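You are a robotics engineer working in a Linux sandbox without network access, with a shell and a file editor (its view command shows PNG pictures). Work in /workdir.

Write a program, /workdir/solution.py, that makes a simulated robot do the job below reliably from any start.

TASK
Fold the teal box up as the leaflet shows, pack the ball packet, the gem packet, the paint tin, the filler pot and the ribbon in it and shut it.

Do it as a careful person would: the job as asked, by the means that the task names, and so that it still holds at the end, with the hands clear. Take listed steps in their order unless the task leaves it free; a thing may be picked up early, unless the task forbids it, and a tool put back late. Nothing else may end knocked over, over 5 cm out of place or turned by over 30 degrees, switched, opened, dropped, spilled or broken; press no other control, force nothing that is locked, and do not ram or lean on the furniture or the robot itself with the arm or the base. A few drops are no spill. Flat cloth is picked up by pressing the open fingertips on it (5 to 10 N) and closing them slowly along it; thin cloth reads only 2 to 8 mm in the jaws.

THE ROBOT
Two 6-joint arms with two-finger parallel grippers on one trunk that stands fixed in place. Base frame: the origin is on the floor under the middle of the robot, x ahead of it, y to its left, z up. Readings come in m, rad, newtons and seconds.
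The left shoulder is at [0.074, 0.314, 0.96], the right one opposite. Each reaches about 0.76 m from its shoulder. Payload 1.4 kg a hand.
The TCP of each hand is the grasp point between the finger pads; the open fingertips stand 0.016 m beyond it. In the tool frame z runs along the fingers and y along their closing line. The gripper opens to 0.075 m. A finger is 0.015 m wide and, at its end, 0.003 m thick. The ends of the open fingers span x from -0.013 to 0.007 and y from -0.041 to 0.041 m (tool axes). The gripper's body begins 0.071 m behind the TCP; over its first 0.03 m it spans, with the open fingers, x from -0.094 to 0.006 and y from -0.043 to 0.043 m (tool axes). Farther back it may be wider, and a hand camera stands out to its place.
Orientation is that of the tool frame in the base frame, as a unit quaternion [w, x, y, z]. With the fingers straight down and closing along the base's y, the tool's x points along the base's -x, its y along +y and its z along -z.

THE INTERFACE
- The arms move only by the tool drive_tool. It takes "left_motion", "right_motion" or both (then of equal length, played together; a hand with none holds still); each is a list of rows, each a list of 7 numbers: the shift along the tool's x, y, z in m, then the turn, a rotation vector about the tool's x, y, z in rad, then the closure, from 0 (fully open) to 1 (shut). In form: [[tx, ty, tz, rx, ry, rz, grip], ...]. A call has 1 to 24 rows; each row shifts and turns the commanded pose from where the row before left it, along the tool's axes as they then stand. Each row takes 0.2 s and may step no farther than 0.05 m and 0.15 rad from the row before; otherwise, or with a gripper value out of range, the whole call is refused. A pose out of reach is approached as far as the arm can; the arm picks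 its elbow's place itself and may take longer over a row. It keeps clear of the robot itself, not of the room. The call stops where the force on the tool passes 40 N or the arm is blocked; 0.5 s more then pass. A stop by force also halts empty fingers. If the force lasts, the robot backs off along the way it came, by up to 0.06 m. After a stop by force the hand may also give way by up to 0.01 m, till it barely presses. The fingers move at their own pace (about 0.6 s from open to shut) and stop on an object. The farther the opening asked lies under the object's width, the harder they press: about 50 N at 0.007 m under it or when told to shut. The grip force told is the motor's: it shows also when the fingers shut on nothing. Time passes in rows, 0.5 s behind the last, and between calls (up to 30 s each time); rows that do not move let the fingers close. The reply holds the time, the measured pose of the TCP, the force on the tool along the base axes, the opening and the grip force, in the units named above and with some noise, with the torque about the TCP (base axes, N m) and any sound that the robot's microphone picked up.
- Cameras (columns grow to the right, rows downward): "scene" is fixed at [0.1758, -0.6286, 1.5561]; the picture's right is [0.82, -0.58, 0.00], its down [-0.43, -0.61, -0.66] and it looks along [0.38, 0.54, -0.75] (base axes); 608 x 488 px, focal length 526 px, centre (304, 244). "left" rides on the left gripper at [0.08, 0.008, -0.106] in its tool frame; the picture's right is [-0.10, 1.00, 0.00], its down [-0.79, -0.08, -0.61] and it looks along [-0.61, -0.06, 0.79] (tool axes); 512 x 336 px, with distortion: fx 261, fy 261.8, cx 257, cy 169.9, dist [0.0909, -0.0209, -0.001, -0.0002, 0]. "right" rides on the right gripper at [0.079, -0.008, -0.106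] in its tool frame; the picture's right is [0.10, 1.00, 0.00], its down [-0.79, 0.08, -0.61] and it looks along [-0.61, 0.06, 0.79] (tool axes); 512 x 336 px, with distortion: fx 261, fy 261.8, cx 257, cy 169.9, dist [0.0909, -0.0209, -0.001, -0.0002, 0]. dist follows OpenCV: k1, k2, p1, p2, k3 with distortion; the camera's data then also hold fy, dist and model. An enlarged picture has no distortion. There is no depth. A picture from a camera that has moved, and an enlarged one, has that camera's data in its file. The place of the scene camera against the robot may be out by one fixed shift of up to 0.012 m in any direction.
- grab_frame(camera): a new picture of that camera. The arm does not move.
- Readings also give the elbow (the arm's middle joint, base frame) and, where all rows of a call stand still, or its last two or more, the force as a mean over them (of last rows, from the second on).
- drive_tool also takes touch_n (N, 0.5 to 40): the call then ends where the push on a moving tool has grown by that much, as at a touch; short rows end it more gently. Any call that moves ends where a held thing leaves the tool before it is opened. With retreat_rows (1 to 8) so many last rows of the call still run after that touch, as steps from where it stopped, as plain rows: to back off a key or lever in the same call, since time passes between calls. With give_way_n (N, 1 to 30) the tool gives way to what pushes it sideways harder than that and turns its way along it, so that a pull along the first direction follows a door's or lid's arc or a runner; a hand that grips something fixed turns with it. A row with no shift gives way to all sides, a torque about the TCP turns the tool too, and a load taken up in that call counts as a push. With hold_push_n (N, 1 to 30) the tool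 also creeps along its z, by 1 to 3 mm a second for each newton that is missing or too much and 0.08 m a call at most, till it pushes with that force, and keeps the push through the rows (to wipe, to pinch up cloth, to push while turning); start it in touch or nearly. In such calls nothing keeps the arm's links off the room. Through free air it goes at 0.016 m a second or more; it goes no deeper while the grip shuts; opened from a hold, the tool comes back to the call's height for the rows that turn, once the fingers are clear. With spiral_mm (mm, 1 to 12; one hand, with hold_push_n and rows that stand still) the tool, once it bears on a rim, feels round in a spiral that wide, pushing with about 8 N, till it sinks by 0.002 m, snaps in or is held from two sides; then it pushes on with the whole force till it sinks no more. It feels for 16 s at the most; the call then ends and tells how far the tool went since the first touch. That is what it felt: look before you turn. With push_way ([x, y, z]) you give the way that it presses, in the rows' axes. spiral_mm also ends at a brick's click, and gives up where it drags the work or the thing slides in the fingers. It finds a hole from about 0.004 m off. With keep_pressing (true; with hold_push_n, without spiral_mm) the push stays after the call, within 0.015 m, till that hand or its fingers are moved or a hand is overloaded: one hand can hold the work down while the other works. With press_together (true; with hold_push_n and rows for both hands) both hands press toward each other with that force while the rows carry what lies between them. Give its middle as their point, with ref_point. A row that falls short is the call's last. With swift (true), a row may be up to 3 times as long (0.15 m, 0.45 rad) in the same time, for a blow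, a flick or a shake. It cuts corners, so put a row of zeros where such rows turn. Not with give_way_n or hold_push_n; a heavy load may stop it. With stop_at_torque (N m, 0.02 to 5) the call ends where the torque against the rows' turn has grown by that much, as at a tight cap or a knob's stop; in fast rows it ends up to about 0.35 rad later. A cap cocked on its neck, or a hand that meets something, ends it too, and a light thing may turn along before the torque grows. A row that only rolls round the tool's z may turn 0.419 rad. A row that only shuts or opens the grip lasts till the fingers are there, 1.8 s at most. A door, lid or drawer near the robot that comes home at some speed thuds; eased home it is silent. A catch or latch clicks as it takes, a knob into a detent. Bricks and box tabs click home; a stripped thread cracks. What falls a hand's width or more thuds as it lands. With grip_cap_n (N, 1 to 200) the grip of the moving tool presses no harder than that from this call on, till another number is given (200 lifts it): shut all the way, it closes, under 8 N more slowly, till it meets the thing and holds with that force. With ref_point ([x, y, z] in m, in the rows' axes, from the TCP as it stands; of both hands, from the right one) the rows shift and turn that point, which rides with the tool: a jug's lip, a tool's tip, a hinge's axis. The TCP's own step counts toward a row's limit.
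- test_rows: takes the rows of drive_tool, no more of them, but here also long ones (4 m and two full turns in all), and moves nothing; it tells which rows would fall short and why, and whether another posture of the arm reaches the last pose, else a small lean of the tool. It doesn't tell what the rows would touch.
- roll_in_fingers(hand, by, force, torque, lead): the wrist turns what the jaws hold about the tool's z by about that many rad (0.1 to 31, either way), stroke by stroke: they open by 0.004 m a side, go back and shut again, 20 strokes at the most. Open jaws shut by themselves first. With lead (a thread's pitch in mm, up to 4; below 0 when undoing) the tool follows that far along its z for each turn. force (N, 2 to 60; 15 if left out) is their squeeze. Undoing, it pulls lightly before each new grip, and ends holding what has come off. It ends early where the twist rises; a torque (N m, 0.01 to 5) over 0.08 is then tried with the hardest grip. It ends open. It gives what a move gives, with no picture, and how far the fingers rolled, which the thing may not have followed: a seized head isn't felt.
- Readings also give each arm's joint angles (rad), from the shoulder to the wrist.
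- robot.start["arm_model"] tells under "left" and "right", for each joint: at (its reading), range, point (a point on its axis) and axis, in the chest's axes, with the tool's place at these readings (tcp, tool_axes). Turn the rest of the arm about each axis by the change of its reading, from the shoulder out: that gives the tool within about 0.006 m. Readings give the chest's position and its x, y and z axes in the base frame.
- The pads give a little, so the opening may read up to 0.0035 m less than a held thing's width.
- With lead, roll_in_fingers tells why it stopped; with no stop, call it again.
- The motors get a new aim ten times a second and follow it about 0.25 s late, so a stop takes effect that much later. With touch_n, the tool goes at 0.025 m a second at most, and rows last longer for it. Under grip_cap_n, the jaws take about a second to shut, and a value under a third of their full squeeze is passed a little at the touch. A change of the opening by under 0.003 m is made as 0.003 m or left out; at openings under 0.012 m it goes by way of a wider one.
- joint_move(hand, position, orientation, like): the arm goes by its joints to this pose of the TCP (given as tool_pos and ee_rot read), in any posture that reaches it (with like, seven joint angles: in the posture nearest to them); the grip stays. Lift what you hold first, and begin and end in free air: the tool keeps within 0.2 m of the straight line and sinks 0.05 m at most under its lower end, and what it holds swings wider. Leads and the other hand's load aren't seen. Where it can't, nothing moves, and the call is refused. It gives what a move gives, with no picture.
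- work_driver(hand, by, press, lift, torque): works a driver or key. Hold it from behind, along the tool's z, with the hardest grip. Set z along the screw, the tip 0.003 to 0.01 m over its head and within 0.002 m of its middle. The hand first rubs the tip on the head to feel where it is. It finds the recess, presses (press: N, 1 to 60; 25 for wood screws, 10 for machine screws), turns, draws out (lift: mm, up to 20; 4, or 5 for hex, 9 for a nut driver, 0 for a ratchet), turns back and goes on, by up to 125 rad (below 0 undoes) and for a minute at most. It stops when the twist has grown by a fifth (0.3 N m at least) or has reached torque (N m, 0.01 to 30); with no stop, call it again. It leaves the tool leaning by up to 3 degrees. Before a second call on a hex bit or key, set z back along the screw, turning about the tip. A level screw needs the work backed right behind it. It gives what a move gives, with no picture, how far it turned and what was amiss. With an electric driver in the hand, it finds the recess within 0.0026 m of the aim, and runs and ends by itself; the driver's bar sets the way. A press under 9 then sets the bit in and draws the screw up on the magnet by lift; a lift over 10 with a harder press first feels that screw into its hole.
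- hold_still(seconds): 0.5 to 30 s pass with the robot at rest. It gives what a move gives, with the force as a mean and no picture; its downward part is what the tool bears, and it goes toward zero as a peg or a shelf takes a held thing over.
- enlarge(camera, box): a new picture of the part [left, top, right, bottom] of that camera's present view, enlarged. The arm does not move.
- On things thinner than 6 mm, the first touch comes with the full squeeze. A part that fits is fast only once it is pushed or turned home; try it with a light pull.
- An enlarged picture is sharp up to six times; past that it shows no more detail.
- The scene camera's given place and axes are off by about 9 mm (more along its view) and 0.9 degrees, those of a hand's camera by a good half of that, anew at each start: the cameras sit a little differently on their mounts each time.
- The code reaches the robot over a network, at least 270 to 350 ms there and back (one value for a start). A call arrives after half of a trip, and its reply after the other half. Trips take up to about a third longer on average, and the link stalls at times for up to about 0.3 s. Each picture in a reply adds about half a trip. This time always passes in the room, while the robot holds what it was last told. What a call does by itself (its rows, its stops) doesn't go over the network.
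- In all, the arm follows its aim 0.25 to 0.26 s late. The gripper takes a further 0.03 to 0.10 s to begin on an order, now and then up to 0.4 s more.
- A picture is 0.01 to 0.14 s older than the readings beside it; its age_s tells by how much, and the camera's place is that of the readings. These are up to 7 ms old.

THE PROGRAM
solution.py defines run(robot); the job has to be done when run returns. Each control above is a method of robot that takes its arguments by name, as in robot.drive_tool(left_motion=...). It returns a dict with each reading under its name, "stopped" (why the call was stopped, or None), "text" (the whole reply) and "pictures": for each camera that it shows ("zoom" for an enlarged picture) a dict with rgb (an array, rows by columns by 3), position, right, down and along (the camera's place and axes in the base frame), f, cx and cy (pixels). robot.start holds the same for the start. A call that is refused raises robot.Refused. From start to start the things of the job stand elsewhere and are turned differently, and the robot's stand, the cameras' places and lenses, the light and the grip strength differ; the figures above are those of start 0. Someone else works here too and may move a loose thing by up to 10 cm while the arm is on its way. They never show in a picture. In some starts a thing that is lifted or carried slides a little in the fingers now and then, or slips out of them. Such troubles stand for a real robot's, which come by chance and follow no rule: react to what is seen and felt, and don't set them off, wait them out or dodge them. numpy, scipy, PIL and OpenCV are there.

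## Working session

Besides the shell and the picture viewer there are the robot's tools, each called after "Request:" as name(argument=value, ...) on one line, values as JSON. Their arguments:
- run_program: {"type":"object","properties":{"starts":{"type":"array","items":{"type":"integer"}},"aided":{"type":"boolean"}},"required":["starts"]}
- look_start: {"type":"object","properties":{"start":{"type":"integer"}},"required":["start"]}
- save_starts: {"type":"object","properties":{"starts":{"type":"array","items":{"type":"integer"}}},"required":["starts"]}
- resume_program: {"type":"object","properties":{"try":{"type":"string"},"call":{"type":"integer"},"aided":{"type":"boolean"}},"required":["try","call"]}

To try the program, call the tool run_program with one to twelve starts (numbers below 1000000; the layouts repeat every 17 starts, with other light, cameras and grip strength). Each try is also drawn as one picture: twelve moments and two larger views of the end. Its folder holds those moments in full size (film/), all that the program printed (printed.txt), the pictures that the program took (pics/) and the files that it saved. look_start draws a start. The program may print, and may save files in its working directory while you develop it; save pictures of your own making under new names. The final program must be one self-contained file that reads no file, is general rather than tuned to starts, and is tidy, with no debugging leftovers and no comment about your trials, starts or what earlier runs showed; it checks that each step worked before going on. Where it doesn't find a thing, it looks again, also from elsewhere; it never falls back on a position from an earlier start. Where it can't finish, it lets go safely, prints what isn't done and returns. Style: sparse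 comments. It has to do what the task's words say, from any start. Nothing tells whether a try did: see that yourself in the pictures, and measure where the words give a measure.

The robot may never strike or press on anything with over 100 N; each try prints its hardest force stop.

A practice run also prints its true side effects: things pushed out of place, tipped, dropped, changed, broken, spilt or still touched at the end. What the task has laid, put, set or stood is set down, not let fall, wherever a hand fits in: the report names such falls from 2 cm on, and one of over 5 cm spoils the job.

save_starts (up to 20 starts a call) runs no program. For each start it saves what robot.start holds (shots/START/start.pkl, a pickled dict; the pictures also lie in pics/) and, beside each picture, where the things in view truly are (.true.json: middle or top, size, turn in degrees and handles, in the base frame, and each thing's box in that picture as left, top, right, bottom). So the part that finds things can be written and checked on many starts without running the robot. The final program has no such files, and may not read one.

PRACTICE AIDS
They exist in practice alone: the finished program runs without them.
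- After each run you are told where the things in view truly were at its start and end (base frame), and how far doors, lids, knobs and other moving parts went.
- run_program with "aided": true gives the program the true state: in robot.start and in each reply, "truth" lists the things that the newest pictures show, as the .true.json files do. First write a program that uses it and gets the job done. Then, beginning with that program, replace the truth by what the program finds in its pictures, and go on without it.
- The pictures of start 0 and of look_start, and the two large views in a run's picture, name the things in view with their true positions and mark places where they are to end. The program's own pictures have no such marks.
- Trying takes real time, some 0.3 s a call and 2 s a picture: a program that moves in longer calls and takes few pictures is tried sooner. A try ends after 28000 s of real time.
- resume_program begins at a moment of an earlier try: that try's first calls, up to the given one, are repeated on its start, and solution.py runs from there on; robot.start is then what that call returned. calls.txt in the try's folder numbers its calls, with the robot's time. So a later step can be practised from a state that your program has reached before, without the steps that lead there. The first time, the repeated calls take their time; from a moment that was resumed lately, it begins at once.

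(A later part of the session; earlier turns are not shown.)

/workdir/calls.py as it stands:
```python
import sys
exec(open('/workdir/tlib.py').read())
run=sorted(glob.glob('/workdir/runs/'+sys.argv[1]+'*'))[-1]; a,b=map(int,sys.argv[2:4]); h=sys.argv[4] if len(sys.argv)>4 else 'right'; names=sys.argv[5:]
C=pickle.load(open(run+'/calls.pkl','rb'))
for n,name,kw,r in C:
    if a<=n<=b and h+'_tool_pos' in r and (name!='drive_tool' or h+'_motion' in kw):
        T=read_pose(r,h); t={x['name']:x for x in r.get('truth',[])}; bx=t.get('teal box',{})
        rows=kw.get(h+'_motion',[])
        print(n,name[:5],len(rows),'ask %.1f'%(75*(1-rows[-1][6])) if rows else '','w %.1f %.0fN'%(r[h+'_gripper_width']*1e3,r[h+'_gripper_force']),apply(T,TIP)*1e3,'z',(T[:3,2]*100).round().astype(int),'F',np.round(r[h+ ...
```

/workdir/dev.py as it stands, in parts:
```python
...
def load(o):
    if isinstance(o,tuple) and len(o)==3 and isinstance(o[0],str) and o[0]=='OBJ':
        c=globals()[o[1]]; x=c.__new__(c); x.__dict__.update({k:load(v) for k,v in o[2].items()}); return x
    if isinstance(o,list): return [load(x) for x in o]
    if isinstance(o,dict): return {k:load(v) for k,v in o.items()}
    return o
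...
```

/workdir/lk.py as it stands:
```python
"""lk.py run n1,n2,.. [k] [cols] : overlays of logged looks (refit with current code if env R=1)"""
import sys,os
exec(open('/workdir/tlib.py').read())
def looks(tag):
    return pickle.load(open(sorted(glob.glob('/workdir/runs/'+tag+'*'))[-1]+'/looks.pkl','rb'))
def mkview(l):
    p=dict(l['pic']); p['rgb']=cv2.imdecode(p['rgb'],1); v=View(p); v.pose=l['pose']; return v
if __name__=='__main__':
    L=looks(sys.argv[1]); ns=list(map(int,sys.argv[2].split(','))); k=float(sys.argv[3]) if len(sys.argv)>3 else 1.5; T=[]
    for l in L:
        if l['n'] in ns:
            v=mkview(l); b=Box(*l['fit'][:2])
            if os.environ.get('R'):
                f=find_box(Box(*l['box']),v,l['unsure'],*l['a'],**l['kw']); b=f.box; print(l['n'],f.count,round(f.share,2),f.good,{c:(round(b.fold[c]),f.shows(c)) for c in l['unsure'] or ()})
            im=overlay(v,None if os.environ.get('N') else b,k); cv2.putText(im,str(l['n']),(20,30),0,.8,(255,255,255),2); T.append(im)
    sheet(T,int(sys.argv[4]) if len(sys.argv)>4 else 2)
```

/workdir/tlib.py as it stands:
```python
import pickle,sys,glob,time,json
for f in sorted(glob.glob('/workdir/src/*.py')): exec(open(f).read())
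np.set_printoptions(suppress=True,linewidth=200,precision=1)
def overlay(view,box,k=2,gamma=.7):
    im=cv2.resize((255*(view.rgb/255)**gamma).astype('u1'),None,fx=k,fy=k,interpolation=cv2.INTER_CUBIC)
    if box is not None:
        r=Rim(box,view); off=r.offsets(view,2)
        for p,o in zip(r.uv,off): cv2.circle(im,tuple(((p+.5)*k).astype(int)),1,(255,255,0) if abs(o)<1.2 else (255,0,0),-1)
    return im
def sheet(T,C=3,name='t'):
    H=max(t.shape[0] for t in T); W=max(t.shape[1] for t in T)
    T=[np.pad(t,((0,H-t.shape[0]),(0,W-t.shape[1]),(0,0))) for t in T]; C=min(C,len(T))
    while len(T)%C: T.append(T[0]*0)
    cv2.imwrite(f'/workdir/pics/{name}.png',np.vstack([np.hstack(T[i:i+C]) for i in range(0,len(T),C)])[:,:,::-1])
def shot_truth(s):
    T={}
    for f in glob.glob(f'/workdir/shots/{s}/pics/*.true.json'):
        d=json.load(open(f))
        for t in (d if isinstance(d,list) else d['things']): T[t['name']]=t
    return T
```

```bash
cd /workdir && cat src/h_pack.py
```

```text
BOARD = TABLE + 0.008


class Block:
    """An upright block, or a cylinder if it has no width; its pose is the middle of its bottom."""

    def __init__(self, length, width, height, pose=None):
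        self.size = np.array([length, width or length, height]) / 1000
        self.radius = 0 if width else self.size[0] / 2
        self.pose = pose

    def beside(self, points):
        q = np.abs(points[..., :2]) - self.size[:2] / 2 + self.radius
        return np.linalg.norm(q.clip(0), axis=-1) + q.max(-1).clip(None, 0) - self.radius

    def distance(self, points):
        points = apply(inv(self.pose), points)
        return np.maximum(self.beside(points), points[..., 2] - self.size[2])

    def outline(self):
        ways = np.array([heading(a) for a in np.arange(16) * np.pi / 8])
        return (ways if self.radius else (1.5 * ways).clip(-1, 1)) * self.size / 2


class Item(Block):
    """A thing to pack; slot is its x, y and turn in the box, rim the edge of its top that has another colour."""

    def __init__(self, name, size, colour, slot, rim=0.0):
        super().__init__(*size)
        self.name, self.dimensions, self.colour, self.rim = name, size, colour, rim
        self.slot = frame(rot(Z * slot[2] * RAD), [slot[0] / 1000, slot[1] / 1000, CARD / 2])

    def matches(self, view, box, near, span):
        """The best few scores and poses of the item in a view, in the plane of near and within span of it."""
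        cell, turn = (0.001, 2) if span < 0.03 else (0.0025, 12)
        edge, half = round(span / cell), round(0.05 / cell)
        steps = np.arange(-edge - half, edge + half + 1) * cell
        grid = np.stack(np.broadcast_arrays(steps[:, None], steps, self.size[2]), -1)
        points = apply(near, grid)
        uv = view.project(points)
        rgb, seen = sample(view.rgb, uv), view.holds(uv)
        seen[seen] = box.hit(view.eye, points[seen] - view.eye)[0] > 0.97
        masks = colours(rgb)
        value = np.float32(rgb.max(-1) * (masks[self.colour] | masks["white"]) * seen)
        brightest = np.maximum(cv2.dilate(value, np.ones((int(0.03 / cell),) * 2)), 0.7 * np.percentile(view.rgb.max(-1), 90))
        top = (10 * (value / brightest - 0.68)).clip(-1, 1)
        if self.colour != "white":
            top = np.where(masks[self.colour] & (value > 0.55 * brightest), 1, top)
        top = cv2.morphologyEx(np.float32(top), cv2.MORPH_CLOSE, np.ones((2 * int(0.003 / cell) + 1,) * 2)) * seen
        # the item's side may have any colour
        eye, patch = apply(inv(near), view.eye), grid[edge:-edge, edge:-edge]
        side = eye * self.size[2] / eye[2] * (span < 0.05)
        yaws, scores = [0] if self.radius else np.arange(-90, 90, turn) * RAD, []
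        for yaw in yaws:
            away = [self.beside((patch - share * side) @ rot(Z * yaw)) for share in (0, 0.5, 1)]
            inside = (-(away[0] + self.rim) / 0.002).clip(0, 1)
            outside = (np.min(away, 0) / 0.002).clip(0, 1) * (np.min(away, 0) < 0.007)
            kernel = np.float32(inside / inside.sum() - outside / outside.sum()) / 2
            agree, shown = (cv2.matchTemplate(np.float32(image), k, cv2.TM_CCORR)
                            for image, k in ((top, kernel), (seen, np.abs(kernel))))
            scores.append(agree / np.maximum(shown, 0.5) - 0.7 * (1 - shown))
        best, which = np.max(scores, 0), np.argmax(scores, 0)
        peaks = np.argwhere(best == cv2.dilate(best, np.ones((int(0.04 / cell),) * 2)))
        return [(best[i, j], near @ frame(rot(Z * yaws[which[i, j]]), [(i - edge) * cell, (j - edge) * cell, 0]))
                for i, j in sorted(peaks, key=lambda peak: -best[tuple(peak)])[:3]]

    def shade(self, view, pose):
        """The colour that the view shows on the item; a bright top may be washed out."""
        points = [apply(pose, self.outline() * share + Z * self.size[2] * level)
                  for share in (0.2, 0.4, 0.6, 0.8) for level in (1, 0.6, 0.2)]
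        masks = colours(sample(view.rgb, view.project(np.array(points))))
        colour = max(("purple", "pink", "yellow"), key=lambda name: masks[name].mean())
        return colour if masks[colour].mean() > 0.08 else "white"

    def on_wood(self, view, pose):
        around = apply(pose, self.outline() * 1.5)
        return colours(sample(view.rgb, view.project(around)))["wood"].mean() > 0.6


class Packer(Builder):
    """Packs the things with the left hand."""

    PAD = TIP - 0.004 * Z
    WALLS = ((2.8, 170, 53, 81.5, 0), (2.8, 170, 53, -81.5, 0), (164, 10, 54, 0, 83), (164, 2.8, 50, 0, -83.5))

    def __init__(self, robot):
        super().__init__(robot)
        self.items = [Item("ball packet", (58, 40, 21), "white", (38, 26, 0)),
                      Item("gem packet", (46, 34, 18), "purple", (-42, -4, 0)),
                      Item("paint tin", (45, None, 21), "white", (-30, 41, 0), 0.0035),
                      Item("filler pot", (48, None, 21), "yellow", (-27, -51, 0)),
                      Item("ribbon", (44, None, 18), "pink", (30, -27, 0))]
        self.seats = {}

    def obstacles(self, item):
        for other in self.items:
            if other.name in self.seats:
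                other.pose = self.box.pose @ self.seats[other.name]
        walls = [Block(*size, self.box.pose @ frame(None, [x / 1000, y / 1000, 0])) for *size, x, y in self.WALLS]
        return walls + [other for other in self.items if other is not item and other.pose is not None]

    def clearance(self, item, points):
        near = [block for block in self.obstacles(item) if block.distance(points.reshape(-1, 3)[::17]).min() < 0.06]
        return np.min([block.distance(points).min(-1) for block in near] + [np.ones(points.shape[:-2])], 0)

    def margin(self, points):
        """How far these points keep from where the wings, the flap and the back ears are to be."""
        x, y, _ = np.moveaxis(apply(inv(self.box.pose), points), -1, 0)
        return np.minimum(0.073 - np.abs(x), np.minimum(0.069 - y, y + 0.082)).min(-1)

    def packed(self, item):
        if item.name not in self.seats:
            return False
        others = self.obstacles(item)[len(self.WALLS):]
        outline = apply(item.pose, item.outline())
        return self.margin(outline) > -0.002 and all(other.distance(outline).min() > -0.004 for other in others)

    def reaching(self, point, bearing, tilt, roll=0):
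        """The hand with its pads at the point, its camera towards the bearing and its top tilted that way."""
        cam = heading(bearing)
        return tool(-Z - np.tan(tilt * RAD) * cam + np.tan(roll * RAD) * np.cross(Z, cam), cam, point, self.PAD)

    def spot_item(self, item, view, near, span):
        """Takes an item's place from a view, be it in the box, on the board or on the table."""
        found = []
        for score, pose in item.matches(view, self.box, frame(None, [*near[:2], BOARD]), span):
            if score > 0.5 and item.shade(view, pose) == item.colour:
                boxed = self.margin(pose[None, :3, 3]) > -0.005
                height = self.box.pose[2, 3] + CARD / 2 if boxed else TABLE if item.on_wood(view, pose) else BOARD
                alike = [(*other.matches(view, self.box, frame(None, [*pose[:2, 3], height]), 0.014)[0], other)
                         for other in self.items if other.colour == item.colour]
                score, pose, best = max(alike, key=lambda match: match[0])
                if best is item and score > (0.86 if span > 0.05 and item.colour == "white" else 0.7):
                    found.append((score, pose, boxed))
        if not found:
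            return False
        item.score, item.pose, boxed = max(found, key=lambda match: match[0])
        self.seats.pop(item.name, None)
        if boxed:
            self.seats[item.name] = inv(self.box.pose) @ item.pose
        return True

    def overview(self, wanted):
        """Looks over the table and into the box until these items are seen."""
        hand, wanted = self.left, list(wanted)
        x, y, _ = self.box.spot
        stations = [(0.36, 0.22), (0.38, 0.10), (0.38, 0.34), (0.46, 0.2), (0.29, 0.2), (x - 0.03, y + 0.03), (x - 0.05, y - 0.03)]
        for station, turn in [(station, turn) for turn in (0, -0.9) for station in stations]:
            point = np.array([*station, TABLE + 0.17])
            poses = [self.reaching(point, self.inward(point) + turn, tilt) for tilt in (-10, 0, 10, 20, 30)]
            self.go(hand, hand.easiest(poses, lambda pose: [pose]), 0)
            view = self.view(hand)
            for item in list(wanted):
                near, span = ((0.48, 0.15), 0.28) if item.pose is None else (item.pose[:2, 3], 0.28 if turn else 0.15)
                if self.spot_item(item, view, near, span):
                    wanted.remove(item)
            if not wanted:
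                return
        raise Trouble(f"the {wanted[0].name} isn't to be seen")

    def inward(self, point):
        x, y, _ = self.left.chain.point[0] - point
        return np.arctan2(y, x)

    def inspect(self, item):
        """Looks at an item from as steeply above as the arm allows."""
        point = item.pose[:3, 3]
        poses = [backed(self.reaching(point, self.inward(point) + turn, tilt), 0.115)
                 for tilt in (0, 8, 16, 24, 32) for turn in (0, -0.8, 0.8, -1.5)]
        poses = [raised(pose, max(0, TABLE + 0.085 - pose[2, 3])) for pose in poses]
        self.travel(self.left, self.left.easiest(poses, lambda pose: [pose]), OPENING, TABLE + 0.085)
        if self.margin(point[None]) > -0.04:
            self.look(self.left)
        if not self.spot_item(item, self.view(self.left), point, 0.04):
            self.overview([item])

    def plan_pick(self, item):
        """The hand's pose, the item's width in the jaws and their opening."""
        middle = apply(item.pose, Z * item.size[2] / 2)
        yaw = np.arctan2(item.pose[1, 0], item.pose[0, 0])
        options = []
        turns, offsets = (range(0, 360, 15), [0]) if item.radius else (range(0, 360, 90), (0, 0.011))
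        for turn, offset, tilt, roll in itertools.product(turns, offsets, (0, 10, 18, 25, 31, 37, 43), (0, -10, 10)):
            pose = self.reaching(middle + offset * heading(yaw + turn * RAD), yaw + turn * RAD, tilt, roll)
            across = item.size[0 if turn % 180 else 1]
            cost = 0.0002 * abs(tilt - 20) + 0.0004 * abs(roll) + 0.4 * (across - item.size[1]) + 0.15 * offset
            cost -= 0.001 * np.cos(yaw + turn * RAD - self.inward(middle))
            for width in (min(OPENING, across + 0.022), across + 0.009):
                room = self.clearance(item, apply(pose, hand_hull(width)))
                options.append((cost - min(room, 0.006) - 0.4 * (width - across), pose, across, width))
        for _, pose, across, width in sorted(options, key=lambda option: option[0]):
            if min(self.left.ease(T) for T in (pose, backed(pose, 0.08), raised(pose, 0.01))) > 0.03:
                return pose, across, width
        raise Trouble(f"the {item.name} is out of reach")

    def plan_place(self, item, hold, across):
        """The hand's pose that sets the item down near its slot, with room for the fingers; hold is the item in the hand."""
        steps = np.arange(-0.104, 0.105, 0.004)
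        places = apply(self.box.pose, item.slot[:3, 3] + [(x, y, 0) for x in steps for y in steps])
        places = places[self.margin(places[:, None]) > item.size[1] / 2]
        away = np.linalg.norm(apply(inv(self.box.pose @ item.slot), places), axis=1)
        awaited = [Block(*other.dimensions, self.box.pose @ other.slot) for other in self.items
                   if other is not item and other.name not in self.seats]
        picked, options = np.arctan2(-hold[0, 2], -hold[2, 2]) / RAD, []
        for bearing, tilt in itertools.product(np.arange(45, 226, 15) * RAD + self.box.spot[2], (10, 17, 24)):
            if abs(tilt - picked) > 21:
                continue
            pose = self.reaching(np.zeros(3), bearing, tilt)
            outline = apply(pose @ hold, item.outline())
            shift = -np.r_[outline[:, :2].mean(0), outline[:, 2].min()]
            feet = places[:, None] + (outline + shift) * [1, 1, 0]
            room = np.minimum(self.margin(feet) + 0.002, self.clearance(item, feet))
            free = np.flatnonzero(room > 0)
            if len(free):
                hull = apply(pose, hand_hull(across + 0.008)) + shift
                room = np.minimum(room[free], self.clearance(item, places[free, None] + hull)).clip(None, 0.007)
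                crowding = sum((0.01 - block.distance(feet[free]).min(1)).clip(0) for block in awaited)
                costs = 0.15 * away[free] + 0.5 * crowding + 0.00008 * abs(tilt - picked) - room - 3 * room.clip(None, 0)
                options += [(costs[i], frame(None, places[free[i]] + shift) @ pose) for i in np.argsort(costs)[:6]]
        for _, pose in sorted(options, key=lambda option: option[0]):
            if min(self.left.ease(pose), self.left.ease(raised(pose, 0.06))) > 0.03:
                return pose
        raise Trouble(f"there is no room for the {item.name}")

    def pick(self, item):
        """Gives the hand's pose as it closed on the item, and the item's width in the jaws."""
        hand = self.left
        for _ in range(5):
            pose, across, width = self.plan_pick(item)
            seen, above = item.pose, backed(pose, 0.085)
            self.travel(hand, hand.lifted(above, TABLE + 0.075 - above[2, 3]), OPENING, TABLE + 0.085)
            if not self.spot_item(item, self.view(hand), seen[:3, 3], 0.03):
                self.overview([item])
            elif gap(seen, item.pose)[0] < 0.012:
                pose, across, width = self.plan_pick(item)
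                if gap(pose, above)[1] < 0.3:
                    break
        else:
            raise Trouble(f"the {item.name} doesn't stay in its place")
        self.plan_place(item, inv(pose) @ item.pose, across)
        self.move(hand, backed(pose, 0.03), width, speed=0.08, settle=2)
        self.move(hand, pose, speed=0.05, settle=1)
        hand.cap = 9
        self.grip(hand, 0)
        self.wait(0.5)
        return pose, across

    def holding(self, across):
        return abs(self.left.opening - across) < 0.007

    def lower(self, pose):
        self.move(self.left, self.left.lifted(pose, 0.03), speed=0.06, settle=2)
        self.move(self.left, raised(pose, 0.009), speed=0.03)

    def set_down(self, pose, across):
        hand = self.left
        self.move(hand, raised(pose, -0.001), speed=0.03, settle=1)
        self.grip(hand, across + 0.008)
        self.move(hand, hand.lifted(pose, 0.03), speed=0.05)

    def transfer(self, item):
        hand = self.left
        origin, across = self.pick(item)
        hold = inv(origin) @ item.pose
        try:
            if not self.holding(across):
                raise Trouble("the fingers have missed")
            self.move(hand, [hand.lifted(origin, height) for height in (0.03, 0.075)], speed=0.08)
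            if not self.holding(across):
                raise Trouble("it has slipped")
            self.hover(hand, lambda: hand.lifted(self.plan_place(item, hold, across), 0.072), 0, TABLE + 0.08)
            place = self.plan_place(item, hold, across)
            item.pose = frame(None, (place @ hold)[:3, 3])
            self.seats.pop(item.name, None)
            self.travel(hand, hand.lifted(place, 0.072), 0)
            if not self.holding(across):
                raise Trouble("it has slipped")
            self.lower(place)
            if hand.pose[2, 3] > place[2, 3] + 0.016:
                raise Trouble("something is in the way")
            self.set_down(place, across)
        except Trouble as trouble:
            print(f"Trouble with the {item.name}: {trouble}")
            if self.holding(across):
                item.pose = origin @ hold
                self.travel(hand, hand.lifted(origin, 0.075), 0, TABLE + 0.08)
                self.lower(origin)
                self.set_down(origin, across)
            else:
                self.grip(hand, min(OPENING, hand.opening + 0.008))
        finally:
            hand.cap = 200
        self.move(hand, hand.lifted(hand.want, TABLE + 0.09 - hand.want[2, 3]), speed=0.1)

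    def pack(self):
        spot = self.tray_spot(0.082)
        if np.linalg.norm(spot[:2] - self.left.chain.point[0, :2]) > 0.53:
            spot = self.ground.spot((0.35, -0.03), 0.07, [(-0.1, 0.1, -0.15, 0.11), (-0.1, 0.1, -0.35, -0.15)])
        self.bring(spot)
        self.park(self.right)
        self.home = None
        self.overview([item for item in self.items if item.name not in self.seats] or self.items[:1])
        for item in self.items * 2:
            for _ in range(5):
                if self.packed(item):
                    break
                self.transfer(item)
                self.inspect(item)
        for item in self.items:
            self.inspect(item)
        loose = [item.name for item in self.items if not self.packed(item)]
        if loose:
            raise Trouble(f"the {loose[0]} doesn't lie in the box")
```

```bash
cd /workdir && cat src/i_shut.py src/j_run.py dev.py mk.py
```

```text
class Closer(Packer):
    """Shuts the lid with the right hand while the left one steadies the box."""

    def steady(self):
        """The left hand holds the box down with the front wall's top edge in the gap between its fingers."""
        def pose(y, z):
            return self.astride([-0.045, y, z], 58, 0.013, 1)

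        for _ in range(3):
            self.hover(self.left, lambda: pose(0.125, 0.095), 0.013)
            self.move(self.left, pose(0.098, 0.051), settle=2)
            self.move(self.left, pose(0.084, 0.051), speed=0.03, settle=1)
            self.move(self.left, pose(0.084, 0.038), speed=0.03)
            self.move(self.left, pose(0.085, 0.042), force=-9 * Z - Y)
            say('steady', (apply(inv(self.box.pose) @ self.left.pose, TIP) * 1e3))
            if self.left.pose[2, 3] > self.left.want[2, 3] - 0.012:
                return
            self.unsteady()
        raise Trouble("the box can't be steadied")

    def unsteady(self):
        self.move(self.left, self.left.want)
        self.move(self.left, raised(backed(self.left.want, 0.04), 0.015))

    def prop(self):
        """Lifts the lid by its flap so that it stays off the table, and bends a flap back that is folded too far."""
        def pose(back, flap):
            grip = tool([np.sin(lean * RAD), np.cos(lean * RAD), 0], -X, np.array([0.025, -0.325, 0]))
            return self.box.folded({"back": back, "lid": 0, "flap": flap}).frames["flap"] @ grip

        def now():
            return np.array([self.box.fold["back"] + 0.75 * self.box.fold["lid"], self.box.fold["flap"]])

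        for _ in range(3):
            if now()[0] > 15 and now()[1] < 74:
                return
            goal = 84, np.interp(now()[1], (50, 66, 72, 93), (66, 66, 52, 35))
            for lean in (15, 22, 30, 38):
                if min(self.right.ease(T) for T in (backed(pose(*now()), 0.06), pose(*now()), pose(*goal))) > 0.07:
                    break
            self.hover(self.right, lambda: backed(pose(*now()), 0.06), 0.04)
            self.move(self.right, pose(*now()), settle=1)
            start, self.unsure = now(), {"back": (0, 45), "lid": (-6, 20), "flap": (40, 95)}
            self.grip(self.right, 0.015)
            self.seize()
            self.move(self.right, [pose(*angles) for angles in np.linspace(start, goal, 10)], force=-2 * Y, speed=0.1)
            self.wait(5)
            self.move(self.right, [pose(*angles) for angles in np.linspace(goal, (30, 62), 8)], speed=0.1)
            self.let_go(0.04, 0.06)
            self.see(self.right)
        raise Trouble("the lid doesn't stay off the table")

    def on_lid(self, back, lid, tilt, depth=22):
        """The open right hand whose rear finger pushes the lid: by its edge while that is low, then on its outer face."""
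        panel = Box(np.eye(4), {"back": back, "lid": lid}).frames["lid"]
        if back + lid < 90 - tilt:
            point = apply(panel, [0, -0.3034, -CARD / 2]) - rot(X * tilt * RAD) @ Z * depth / 1000
        else:
            point = apply(panel, [0, depth / 1000 - 0.3024, -CARD / 2])
        return self.astride(point, -tilt, OPENING, -1, self.lean)

    def tucking(self, lid, tilt, flap, lever):
        """Pose and opening of the right hand with one finger on the lid and the other on the flap."""
        frames = Box(np.eye(4), {"back": 89, "lid": lid, "flap": flap}).frames
        point = apply(frames["flap"], [0.01, -0.3024 - lever / 1000, -CARD / 2])
        normal, across = frames["lid"][:3, 2], rot(X * tilt * RAD) @ -Y
        width = (apply(frames["lid"], [0, -0.25, -CARD / 2]) - point) @ normal / (across @ normal)
        return self.astride(point, -tilt, width, 1, self.lean), width

    def pushing(self, back, lid):
        slopes = 109, 124, 134, 144, 151
        return self.on_lid(back, lid, np.interp(back + lid, slopes, (35, 30, 22, 12, 5)), np.interp(back + lid, slopes, (22, 25, 30, 32, 35)))

    def swing_lid(self):
        def behind():
            return self.pushing(self.box.fold["back"], self.box.fold["lid"]) @ frame(None, -0.015 * Y)

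        self.hover(self.right, lambda: backed(behind(), 0.06), OPENING)
        self.move(self.right, behind(), speed=0.08, settle=1)
        back, lid = self.box.fold["back"], np.clip(self.box.fold["lid"], 0, 61)
        way = [(angle, lid) for angle in np.arange(89, back, -10)[::-1]] + [(89, angle) for angle in np.arange(62, lid, -9)[::-1]]
        self.unsure = {"back": (20, 95), "lid": (-6, 95)}
        self.move(self.right, [self.pushing(*angles) for angles in way], speed=0.08, settle=1)

    def tuck(self):
        """Curls the flap under, so that it enters behind the front wall as the lid comes down."""
        for *step, pull in ((62, 0, 70, 34, 0), (63, -4, 85, 28, 0), (65, -7, 102, 25, 1), (66, -9, 116, 25, 1.5),
                            (69, -10, 118, 24, 1.5), (73, -10, 116, 24, 1.5), (78, -10, 112, 20, 1)):
            pose, width = self.tucking(*step)
            self.move(self.right, [pose] * 2, width, -pull * Y, speed=0.04, settle=2)
            say('tuck', step)
        self.move(self.right, self.on_lid(89, 79, -5, 52), OPENING, speed=0.04, settle=1)
        self.box, self.unsure = self.box.folded({"back": 89, "flap": 95, "near wing": 89, "far wing": 89}), {"lid": (60, 92)}
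        self.look(self.right)
        self.unsure = {"back": (20, 95), "lid": (0, 95), "flap": (50, 100)}
        if self.box.fold["lid"] < 76.5:
            raise Trouble("the flap isn't in")

    def shut(self):
        hand = self.right
        if self.unsure:
            self.see(hand)
        if self.box.fold["back"] < 60:
            self.bring(self.tray_spot(0.082))
            self.park(hand)
        self.steady()
        if self.box.fold["back"] + self.box.fold["lid"] < 100:
            self.prop()
        for self.lean in (0, 8, 14, 20):
            if min(hand.ease(T) for T in (self.pushing(25, 0), self.pushing(89, 10), self.tucking(77, -10, 112, 20)[0])) > 0.07:
                break
        if self.box.fold["back"] + self.box.fold["lid"] < 167:
            self.swing_lid()
            say('swung', self.lean)
            self.tuck()
        else:
            self.go(hand, raised(self.on_lid(89, 81, 10, 52), 0.02), OPENING)
        for step in ((89, 81, 10, 52), (89, 86, 15, 52), (90, 90, 15, 52), (90, 92, 15, 52)):
            self.move(hand, self.on_lid(*step), speed=0.04, settle=1)
            say('press', step, self.right.pose[2, 3] - self.right.want[2, 3])
        self.wait(15)
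        self.move(hand, raised(hand.want, 0.09), speed=0.04)
        self.unsteady()
        self.wait(5)
        self.box, self.unsure = self.box.folded({"back": 90, "flap": 89}), {"lid": (40, 94)}
        self.see(hand)
        if self.box.fold["lid"] < 87:
            raise Trouble("the lid doesn't stay shut")


class Job(Closer):
    def steps(self):
        return [("finding the box", self.survey),
                ("the side walls", self.sides),
                ("gauging the left arm", self.gauge_left),
                ("the ears", self.ears),
                ("the front wall", self.front),
                ("the wall's top", self.top),
                ("the inner wall", self.tray),
                ("the back wall", self.back),
                ("the wings and the flap", self.wings),
                ("packing", self.pack),
                ("shutting the lid", self.shut)]

    def withdraw(self):
        """Lets go and lifts both hands clear."""
        waiting = list(self.hands)
        for hand in self.hands * 3:
            if hand in waiting:
                try:
                    if apply(hand.want, TIP)[2] < self.clear_height():
                        self.travel(hand, hand.want, min(OPENING, hand.opening + 0.02))
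                    self.park(hand)
                    waiting.remove(hand)
                except Trouble as trouble:
                    print(f"The {hand.name} hand can't withdraw: {trouble}")
        self.drop_hold()

    def attempt(self, name, step):
        for _ in range(5):
            try:
                step()
                return True
            except (Trouble, self.robot.Refused) as trouble:
                print(f"Trouble with {name}: {trouble}")
                self.withdraw()
        return False


def run(robot):
    job = Job(robot)
    steps = job.steps()
    while steps and job.attempt(*steps[0]):
        steps.pop(0)
    job.withdraw()
    print("Not done: " + ", ".join(name for name, _ in steps) if steps else "The box is folded, packed and shut.")


# ---- dev harness
import pickle, io, contextlib, traceback, base64, zlib, time, sys
np.set_printoptions(suppress=True, linewidth=200, precision=1)
TN={'right side':'near','left side':'far','right front ear':'near front ear','left front ear':'far front ear','right back ear':'near back ear','left back ear':'far back ear','front wall':'front','wall top':'top','inner wall':'inner','back wall':'back','lid':'lid','lid flap':'flap','right lid wing':'near wing','left lid wing':'far wing'}
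def short(n): return ''.join(w[0] for w in n.split()) if ' ' in n else n
def dump(o):
    if isinstance(o,(Hand,Chain,Box,Ground,Rig)) or type(o).__name__ in('Item',): return ('OBJ',type(o).__name__,{k:dump(v) for k,v in o.__dict__.items() if k not in('robot','left','right')})
    if isinstance(o,list): return [dump(x) for x in o]
    if isinstance(o,dict): return {k:dump(v) for k,v in o.items()}
    return o
def load(o):
    if isinstance(o,tuple) and len(o)==3 and isinstance(o[0],str) and o[0]=='OBJ':
        c=globals()[o[1]]; x=c.__new__(c); x.__dict__.update({k:load(v) for k,v in o[2].items()}); return x
    if isinstance(o,list): return [load(x) for x in o]
    if isinstance(o,dict): return {k:load(v) for k,v in o.items()}
    return o
class Spy:
    def __init__(s,robot,n=0): s.r=robot; s.start=robot.start; s.Refused=robot.Refused; s.n=n; s.T={}; s.now={}; s.calls=[]; s.pic=None; s.t=0; s.upd(robot.start)
    def upd(s,r):
        if 'truth' in r: s.now={t['name']:t for t in r['truth']}; s.T.update(s.now)
        s.t=r.get('t',s.t)
    def folds(s): return {TN[k[9:]]:t['now'] for k,t in s.now.items() if k[9:] in TN}
    def __getattr__(s,name):
        def call(**kw):
            assert s.t<LIMIT,'time limit'; s.n+=1; r=getattr(s.r,name)(**kw); s.upd(r)
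            if r.get('pictures'): s.pic=r['pictures']
            odd=[l for l in r.get('text','').split('\n') if l.startswith(('stopped','heard')) or 'out of reach' in l]
            if odd: print('  ! #%d'%s.n,' | '.join(odd).replace('; the commanded pose is now the measured one','')[:220])
            s.calls.append((s.n,name,kw,{k:v for k,v in r.items() if k not in('pictures','text')}))
            return r
        return call
def state(spy,box=None):
    b=spy.T.get('teal box'); out=''
    if b:
        out='T(%.3f %.3f %.0f%s)'%(*b['centre'][:2],b['yaw']%360-180,' tilt%d'%b['tilt'] if b['tilt'] else '')
        if box: out+=' e(%.0f %.0f %.1f z%.1f)'%((box.spot[0]-b['centre'][0])*1e3,(box.spot[1]-b['centre'][1])*1e3,box.spot[2]/RAD-(b['yaw']%360-180),(box.pose[2,3]-TABLE-CARD/2)*1e3)
    F=spy.folds()
    for n in CREASES:
        t=F.get(n); m=box.fold[n] if box else None
        if box is None:
            if t is not None and abs(t)>3: out+=' %s %.0f'%(short(n),t)
        elif (t is not None and abs(t-m)>3) or n in state.watch: out+=' %s %.0f/%s'%(short(n),m,'%.0f'%t if t is not None else '?')
    return out
state.watch=()
LOOKS=[]; _find=find_box
def find_box(box,view,unsure=None,*a,**kw):
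    t0=time.process_time(); fit=_find(box,view,unsure,*a,**kw); spy=JOB.robot; state.watch=tuple(unsure or ())
    cam=list(spy.pic)[0]; ok=fit.good and all(fit.shows(c) for c in unsure or ())
    if VERBOSE>1 or not ok or unsure: print(' look #%d %s n%d %.2f%s'%(spy.n,cam[0],fit.count,fit.share,'' if ok else ' BAD' if not fit.good else ' UNSHOWN'),state(spy,fit.box))
    pic=dict(spy.pic[cam]); pic['rgb']=cv2.imencode('.png',np.asarray(pic['rgb'],'u1'))[1]
    LOOKS.append(dict(n=spy.n,cam=cam,pic=pic,pose=view.pose,box=(box.pose,box.fold),unsure=unsure,a=a,kw=kw,fit=(fit.box.pose,fit.box.fold,fit.count,fit.share,ok),truth=dict(spy.now),T=dict(spy.T)))
    return fit
def say(*a):
    print('  #%d'%JOB.robot.n,*[round(x,4) if isinstance(x,float) else x for x in a],re.sub(r' (front 90|near 89|far 89|nfe 90|ffe 90|near 90|far 90)','',state(JOB.robot)))
_cal=Hand.calibrate
def cal(self,s,spot,lee):
    r=_cal(self,s,spot,lee)
    if len(s)>4: print(' cal',self.name,len(s),'miss',r[1]*1e3,'dq',self.errors[:6]/RAD,'base',self.errors[6:9]*1e3,'cam',self.errors[9:12]*1e3)
    return r
Hand.calibrate=cal
def traced(cls,*names):
    for n in names:
        def f(self,*a,_f=getattr(cls,n),_n=n,**k):
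            r=_f(self,*a,**k); say(_n); return r
        setattr(cls,n,f)
traced(Builder,'lock_tabs'); traced(Closer,'prop')
def rel(spy,name):
    b=spy.T.get('teal box'); t=spy.now.get(name)
    if not b or not t: return ''
    p=rot(-Z*(b['yaw']-180)*RAD)@(np.array(t['centre'])-b['centre'])
    return 'true in box (%.0f %.0f %.0f) yaw %.0f tilt %d'%(*p*1e3,(t['yaw']-b['yaw']+90)%180-90,t['tilt'])
_spot=Packer.spot_item; ITEMLOOKS=[]
def spot_item(self,item,view,near,span):
    ok=_spot(self,item,view,near,span); spy=self.robot; t=spy.now.get(item.name)
    if not ok: print('  #%d no %s (span %.2f)'%(spy.n,item.name,span)) if span<.1 or item.pose is not None else 0
    elif item.name in self.seats: print('  #%d %s %.2f seat'%(spy.n,item.name,item.score),(self.seats[item.name][:2,3]*1e3).round(),rel(spy,item.name))
    elif span<.1 or t and np.linalg.norm(item.pose[:2,3]-t['centre'][:2])>.03: print('  #%d %s %.2f z%.0f'%(spy.n,item.name,item.score,item.pose[2,3]*1e3-740),((item.pose[:2,3]-t['centre'][:2])*1e3).round() if t else item.pose[:2,3]*1e3)
    return ok
Packer.spot_item=spot_item
LIMIT=3000
VERBOSE=1; RESUME=[]; UNTIL=99; HOOK=None
def run(robot):
    global JOB
    with open('out.txt','w') as o, contextlib.redirect_stdout(o):
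        try:
            if RESUME:
                C=[pickle.loads(zlib.decompress(base64.b64decode(r))) for r in RESUME]; C=[(n,k,load(d)) for n,k,d in C]
                n,k,JOB=min(C,key=lambda c:sum(np.linalg.norm(h.read[:3,3]-robot.start[h.name+'_tool_pos']) for h in c[2].hands)); JOB.robot=Spy(robot,n); JOB.left,JOB.right=JOB.hands; JOB.__dict__.setdefault('rivals',[]); JOB.__dict__.setdefault('home',None)
            else: k=0; JOB=Job(Spy(robot))
            spy=JOB.robot; steps=JOB.steps()
            if HOOK: HOOK(JOB)
            for i in range(k,min(UNTIL,len(steps))):
                print('==',i,steps[i][0],'#%d t=%.0f'%(spy.n,spy.t)); ok=JOB.attempt(*steps[i])
                if i==0: print('edge',JOB.ground.edge,np.round(JOB.flat_spot(),3).tolist(),np.round(JOB.tray_spot(),3).tolist())
                if not ok: print('GAVE UP'); break
                pickle.dump((spy.n,i+1,dump(JOB)),open('state%d.pkl'%(i+1),'wb'))
            else:
                if UNTIL>len(steps): JOB.withdraw()
            print('== end #%d t=%.0f'%(spy.n,spy.t),state(spy))
        except Exception: traceback.print_exc(file=o)
        pickle.dump(LOOKS,open('looks.pkl','wb')); pickle.dump(JOB.robot.calls,open('calls.pkl','wb'))
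#!/usr/bin/env python3
"""mk.py [-r run state] [-u until] [-v level] [extra.py]: dev build; mk.py final: plain build"""
import sys,glob,base64,zlib,pickle,py_compile
a=sys.argv[1:]; s=''.join(open(f).read() for f in sorted(glob.glob('/workdir/src/*.py')))
if a!=['final']:
    s+=open('/workdir/dev.py').read()
    while a:
        k=a.pop(0)
        if k=='-r':
            pre=a.pop(0); st=a.pop(0)
            for run in sorted(glob.glob('/workdir/runs/'+pre+'*')):
                if not glob.glob(run+'/state%s.pkl'%st): continue
                b=open(run+'/state%s.pkl'%st,'rb').read()
                s+='RESUME.append(%r)\n'%base64.b64encode(zlib.compress(b)).decode(); print('resume',run,'call',pickle.loads(b)[0])
        elif k=='-u': s+='UNTIL=%s\n'%a.pop(0)
        elif k=='-v': s+='VERBOSE=%s\n'%a.pop(0)
        else: s+=open(k).read()
open('/workdir/solution.py','w').write(s); py_compile.compile('/workdir/solution.py',doraise=True)
```

```bash
cd /workdir && cat /tmp/s3.py /tmp/s4.py /tmp/set.py glib.py; ls runs | tail -5; ls -la /tmp/*.pkl
```

```text
"""s3.py tag [filter-expr] [code]: refit the unsure looks"""
import os; os.environ['OMP_NUM_THREADS']=os.environ['OPENBLAS_NUM_THREADS']='1'
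exec(open('/workdir/glib.py').read()); cv2.setNumThreads(1)
from multiprocessing import Pool
S=pickle.load(open('/tmp/set.pkl','rb')); J={}
def handview(l):
    v=mkview(l)
    if l['cam']!='scene':
        if l['run'] not in J: J[l['run']]=job(l['run'],max(int(f[f.index('state')+5:-4]) for f in glob.glob(rundir(l['run'])+'/state*.pkl')))
        h=getattr(J[l['run']],l['cam']); hull=hand_hull(l['w']+.001); fingers, body = hull[hull[:, 2] > -0.06], hull[hull[:, 2] == -0.071]
        v.pose=h.lens(h.errors); v.hide((fingers[fingers[:, 1] > 0], fingers[fingers[:, 1] < 0], np.r_[body, body - 0.035 * Z])); v.pose=l['pose']
    return v
def one(i):
    l=S[i]; t=time.process_time(); v=handview(l); U=l['unsure'] or {}; f=find_box(Box(*l['box']),v,U,*l['a'],**l['kw'])
    ok=bool(f.good and all(f.shows(c) for c in U))
    return dict(i=i,ok=ok,good=f.good,n=f.count,share=f.share,fold=f.box.fold,pose=f.box.pose,t=time.process_time()-t,shows={c:bool(f.count and f.shows(c)) for c in U},doubt={c:f.doubt[6+CREASES.index(c)]/RAD if f.count else 0 for c in U})
def sane(l):
    U=l['unsure'] or {}; F=l['F']
    return all(U[c][0]-6<=F[c]<=U[c][1]+6 if c in U else abs(l['box'][1][c]-F[c])<14 for c in F if c in l['now'] or c in U)
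def err(l,fold): return max([abs(fold[c]-l['F'][c]) for c in l['unsure'] or () if c in l['F']]+[0])
def report(R,show=True):
    from collections import defaultdict
    G=defaultdict(lambda:np.zeros(7))
    for r in R:
        l=S[r['i']]; key=','.join(''.join(w[0] for w in c.split()[-2:]) if ' ' in c else c for c in l['unsure'] or ()).replace('near','side').replace('far','side').replace('nw','w').replace('fw','w')+('' if sane(l) else ' (off)')
        e0,e1=err(l,l['fit'][1]),err(l,r['fold']); G[key]+=[1,l['fit'][4] and e0<=5.5,l['fit'][4] and e0>5.5,r['ok'] and e1<=5.5,r['ok'] and e1>5.5,e1<=5.5,r['t']]
        if show and (r['ok'] and e1>5.5 or l['fit'][4] and e0<=5.5 and not r['ok']): print(l['run'][4:],l['n'],'WRONG' if r['ok'] else 'LOST',r['n'],'%.2f'%r['share'],{c:'%.0f/%.0f d%.1f%s'%(r['fold'][c],l['F'].get(c,-99),r['doubt'][c],'' if r['shows'][c] else '?') for c in l['unsure'] or ()},'' if sane(l) else 'off')
    for k,g in sorted(G.items()): print('%-24s n%3d old ok %3d wrong %2d | new ok %3d wrong %2d | right angle %3d  %.1fs'%(k,*g[:6],g[6]/g[0]))
if __name__=='__main__':
    if len(sys.argv)>3: exec(sys.argv[3])
    I=[i for i,l in enumerate(S) if l['cam']!='scene' and eval(sys.argv[2] if len(sys.argv)>2 else "l['unsure']")]
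    with Pool(2) as p: R=p.map(one,I,4)
    pickle.dump(R,open('/tmp/R_%s.pkl'%sys.argv[1],'wb')); report(R)
exec(open('/tmp/s3.py').read().split("if __name__")[0])
R={(S[r['i']]['run'][9:],S[r['i']]['n']):r for r in pickle.load(open('/tmp/R_%s.pkl'%sys.argv[1],'rb'))}; T=[]
for a in sys.argv[2:]:
    k,n=a.split(':'); r=R[k,int(n)]; l=S[r['i']]; v=handview(l); im=overlay(v,Box(r['pose'],r['fold']),1); im[v.valid<.5]//=2; cv2.putText(im,a,(20,30),0,.7,(255,255,255),2); T.append(im)
sheet(T,3)
"""collect looks with truth"""
import pickle,glob
TN={'right side':'near','left side':'far','right front ear':'near front ear','left front ear':'far front ear','right back ear':'near back ear','left back ear':'far back ear','front wall':'front','wall top':'top','inner wall':'inner','back wall':'back','lid':'lid','lid flap':'flap','right lid wing':'near wing','left lid wing':'far wing'}
import sys
S=[]
for run in sorted(sum((glob.glob('/workdir/runs/'+p+'*') for p in sys.argv[1:]),[])):
    try: L=pickle.load(open(run+'/looks.pkl','rb')); C=pickle.load(open(run+'/calls.pkl','rb'))
    except Exception as e: continue
    seen={n:{TN[t['name'][9:]]:t['now'] for t in r['truth'] if t['name'][9:] in TN} for n,_,_,r in C if 'truth' in r}
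    for l in L:
        b=l['T'].get('teal box')
        if not b or b['tilt']>5: continue
        F={}
        for n in sorted(seen,key=lambda n:-(n-l['n'] if n>=l['n'] else 1000+l['n']-n)):
            if n<=l['n']+10: F.update(seen[n])
        l['F']=F; l['run']=run[14:]; l['now']=seen.get(l['n'],{}); S.append(l)
pickle.dump(S,open('/tmp/set.pkl','wb')); print(len(S),sum(bool(l['unsure']) for l in S))
exec(open('/workdir/lk.py').read().split("if __"+"name__")[0])
src=open('/workdir/dev.py').read(); exec(src[src.index('def load'):src.index('class Spy')])
def picture(p):
    d=json.load(open(p[:-4]+'.json')); d['rgb']=cv2.imread(p)[:,:,::-1]; return d
def rundir(s): return sorted(glob.glob('/workdir/runs/'+s+'*'))[-1]
def job(s,k): 
    J=load(pickle.load(open(rundir(s)+'/state%d.pkl'%k,'rb'))[2]); J.left,J.right=J.hands; return J
074_start26
074_start28
074_start29
074_start31
074_start33
-rw-r--r-- 1 agent agent     92927 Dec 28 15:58 /tmp/R.pkl
-rw-r--r-- 1 agent agent    271332 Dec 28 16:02 /tmp/R_a.pkl
-rw-r--r-- 1 agent agent   3890153 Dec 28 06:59 /tmp/cal.pkl
-rw-r--r-- 1 agent agent   1274683 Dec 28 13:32 /tmp/itemset.pkl
-rw-r--r-- 1 agent agent 314029058 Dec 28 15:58 /tmp/set.pkl
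-rw-r--r-- 1 agent agent    120964 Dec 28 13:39 /tmp/t2_0.pkl
-rw-r--r-- 1 agent agent    114313 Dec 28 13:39 /tmp/t2_1.pkl
```

```bash
cd /workdir && cat lk.py o.py cl.sh /tmp/h.py; python3 - <<'E'
import pickle
C=pickle.load(open('runs/074_start22/calls.pkl','rb'))
for n,name,kw,r in C:
    if n>=760 and 'truth' in r:
        for t in r['truth']: print(t)
        break
E
```

```text
"""lk.py run n1,n2,.. [k] [cols] : overlays of logged looks (refit with current code if env R=1)"""
import sys,os
exec(open('/workdir/tlib.py').read())
def looks(tag):
    return pickle.load(open(sorted(glob.glob('/workdir/runs/'+tag+'*'))[-1]+'/looks.pkl','rb'))
def mkview(l):
    p=dict(l['pic']); p['rgb']=cv2.imdecode(p['rgb'],1); v=View(p); v.pose=l['pose']; return v
if __name__=='__main__':
    L=looks(sys.argv[1]); ns=list(map(int,sys.argv[2].split(','))); k=float(sys.argv[3]) if len(sys.argv)>3 else 1.5; T=[]
    for l in L:
        if l['n'] in ns:
            v=mkview(l); b=Box(*l['fit'][:2])
            if os.environ.get('R'):
                f=find_box(Box(*l['box']),v,l['unsure'],*l['a'],**l['kw']); b=f.box; print(l['n'],f.count,round(f.share,2),f.good,{c:(round(b.fold[c]),f.shows(c)) for c in l['unsure'] or ()})
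            im=overlay(v,None if os.environ.get('N') else b,k); cv2.putText(im,str(l['n']),(20,30),0,.8,(255,255,255),2); T.append(im)
    sheet(T,int(sys.argv[4]) if len(sys.argv)>4 else 2)
import sys,glob,re
"""o.py RUN [from step] : compact log"""
for run in sorted(glob.glob('/workdir/runs/'+sys.argv[1]+'*')):
    k=int(sys.argv[2]) if len(sys.argv)>2 else 0; on=k==0; left=0; print('####',run[14:])
    for l in open(run+'/out.txt'):
        l=l.rstrip(); m=re.match(r'== (\d+)',l)
        if m: on=int(m[1])>=k
        if not on or l.startswith(' cal'): continue
        if 'left the tool' in l: left+=1; continue
        l=re.sub(r' \(the readings are.*|; the commanded.*|approached as far as the arm can','',l).replace('stopped in ','').replace('the force on the tool passed its limit','FORCE')
        l=re.sub(r'T\(\S+ \S+ \S+\) (?=e)','',l).replace(' look ',' ')
        print(l[:170]+(' ~%d'%left if left else '')); left=0
#!/bin/bash
# cl.sh RUN a b hand names...
python3 /workdir/calls.py "$@" | sed "s/right front ear/nfe/;s/left front ear/ffe/;s/ wall//g;s/wall //g;s/'//g;s/  */ /g;s/drive //" | cut -c1-200
"""h.py RUN from name... : history of creases"""
import sys,glob,pickle
run=sorted(glob.glob('/workdir/runs/'+sys.argv[1]+'*'))[-1]; a=int(sys.argv[2]); names=sys.argv[3:]
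C=pickle.load(open(run+'/calls.pkl','rb')); last={}; out=[]
for n,name,kw,r in C:
    if n<a: continue
    for x in r.get('truth',[]):
        k=x['name'][9:]
        if k in names and abs(x['now']-last.get(k,-999))>=1.5:
            last[k]=x['now']; out.append('#%d%s t%.0f %s %.0f'%(n,'L' if 'left_motion' in kw else 'R' if 'right_motion' in kw else '',r.get('t',0),''.join(w[0] for w in k.split()),x['now']))
print(run[-11:],'; '.join(out))
{'name': 'teal box', 'centre': [0.379, -0.049, 0.741], 'size': [0.163, 0.173, 0.003], 'yaw': -179.0, 'tilt': 0, 'foot_top_z': [0.74, 0.743]}
{'name': 'ball packet', 'centre': [0.412, -0.018, 0.753], 'size': [0.058, 0.04, 0.021], 'yaw': 2.0, 'tilt': 0, 'foot_top_z': [0.743, 0.764]}
{'name': 'teal box inside', 'top': [0.379, -0.051, 0.743], 'size': [0.136, 0.136], 'yaw': -179.0}
{'name': 'gem packet', 'centre': [0.338, -0.053, 0.752], 'size': [0.046, 0.034, 0.018], 'yaw': 0.0, 'tilt': 0, 'foot_top_z': [0.743, 0.761]}
{'name': 'paint tin', 'centre': [0.344, -0.011, 0.753], 'size': [0.045, 0.045, 0.021], 'yaw': -53.0, 'tilt': 0, 'foot_top_z': [0.743, 0.764]}
{'name': 'filler pot', 'centre': [0.358, -0.103, 0.753], 'size': [0.048, 0.048, 0.021], 'yaw': -68.0, 'tilt': 0, 'foot_top_z': [0.743, 0.764]}
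{'name': 'ribbon', 'centre': [0.407, -0.078, 0.752], 'size': [0.044, 0.044, 0.018], 'yaw': 38.0, 'tilt': 0, 'foot_top_z': [0.743, 0.761]}
{'name': 'teal box right front ear', 'centre': [0.325, 0.033, 0.768], 'handles': [[0.347, 0.033, 0.764]], 'moves': 'turns', 'axis': [0.01, 0.0, -1.0], 'pivot': [0.295, 0.032, 0.769], 'now': 89.6, 'shut_open': [90.0, 0.0]}
{'name': 'teal box wall top', 'centre': [0.377, 0.034, 0.795], 'moves': 'turns', 'axis': [1.0, 0.02, 0.0], 'pivot': [0.377, 0.037, 0.795], 'now': 80.4, 'shut_open': [90.0, 0.0]}
{'name': 'teal box front wall', 'centre': [0.377, 0.037, 0.768], 'moves': 'turns', 'axis': [1.0, 0.02, 0.0], 'pivot': [0.377, 0.037, 0.741], 'now': 89.6, 'shut_open': [90.0, 0.0]}
{'name': 'teal box inner wall', 'centre': [0.377, 0.03, 0.769], 'handles': [[0.377, 0.03, 0.751]], 'moves': 'turns', 'axis': [1.0, 0.02, 0.0], 'pivot': [0.377, 0.031, 0.796], 'now': 98.8, 'shut_open': [90.0, 0.0]}
{'name': 'teal box right lid wing', 'centre': [0.308, -0.257, 0.815], 'handles': [[0.309, -0.262, 0.835]], 'moves': 'turns', 'axis': [-0.02, 0.92, -0.39], 'pivot': [0.307, -0.262, 0.795], 'now': 93.8, 'shut_open': [90.0, 0.0]}
{'name': 'teal box left front ear', 'centre': [0.43, 0.035, 0.769], 'handles': [[0.407, 0.035, 0.759]], 'moves': 'turns', 'axis': [0.02, 0.0, 1.0], 'pivot': [0.459, 0.036, 0.769], 'now': 89.6, 'shut_open': [90.0, 0.0]}
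{'name': 'teal box right side', 'centre': [0.297, -0.051, 0.768], 'moves': 'turns', 'axis': [-0.02, 1.0, 0.0], 'pivot': [0.298, -0.051, 0.741], 'now': 89.3, 'shut_open': [90.0, 0.0]}
{'name': 'teal box lid flap', 'centre': [0.386, -0.337, 0.848], 'handles': [[0.386, -0.339, 0.863]], 'moves': 'turns', 'axis': [-1.0, -0.02, 0.0], 'pivot': [0.386, -0.335, 0.826], 'now': 60.9, 'shut_open': [90.0, 0.0]}
{'name': 'teal box lid', 'centre': [0.384, -0.26, 0.795], 'moves': 'turns', 'axis': [-1.0, -0.02, 0.0], 'pivot': [0.382, -0.185, 0.763], 'now': -0.5, 'shut_open': [90.0, 0.0]}
```

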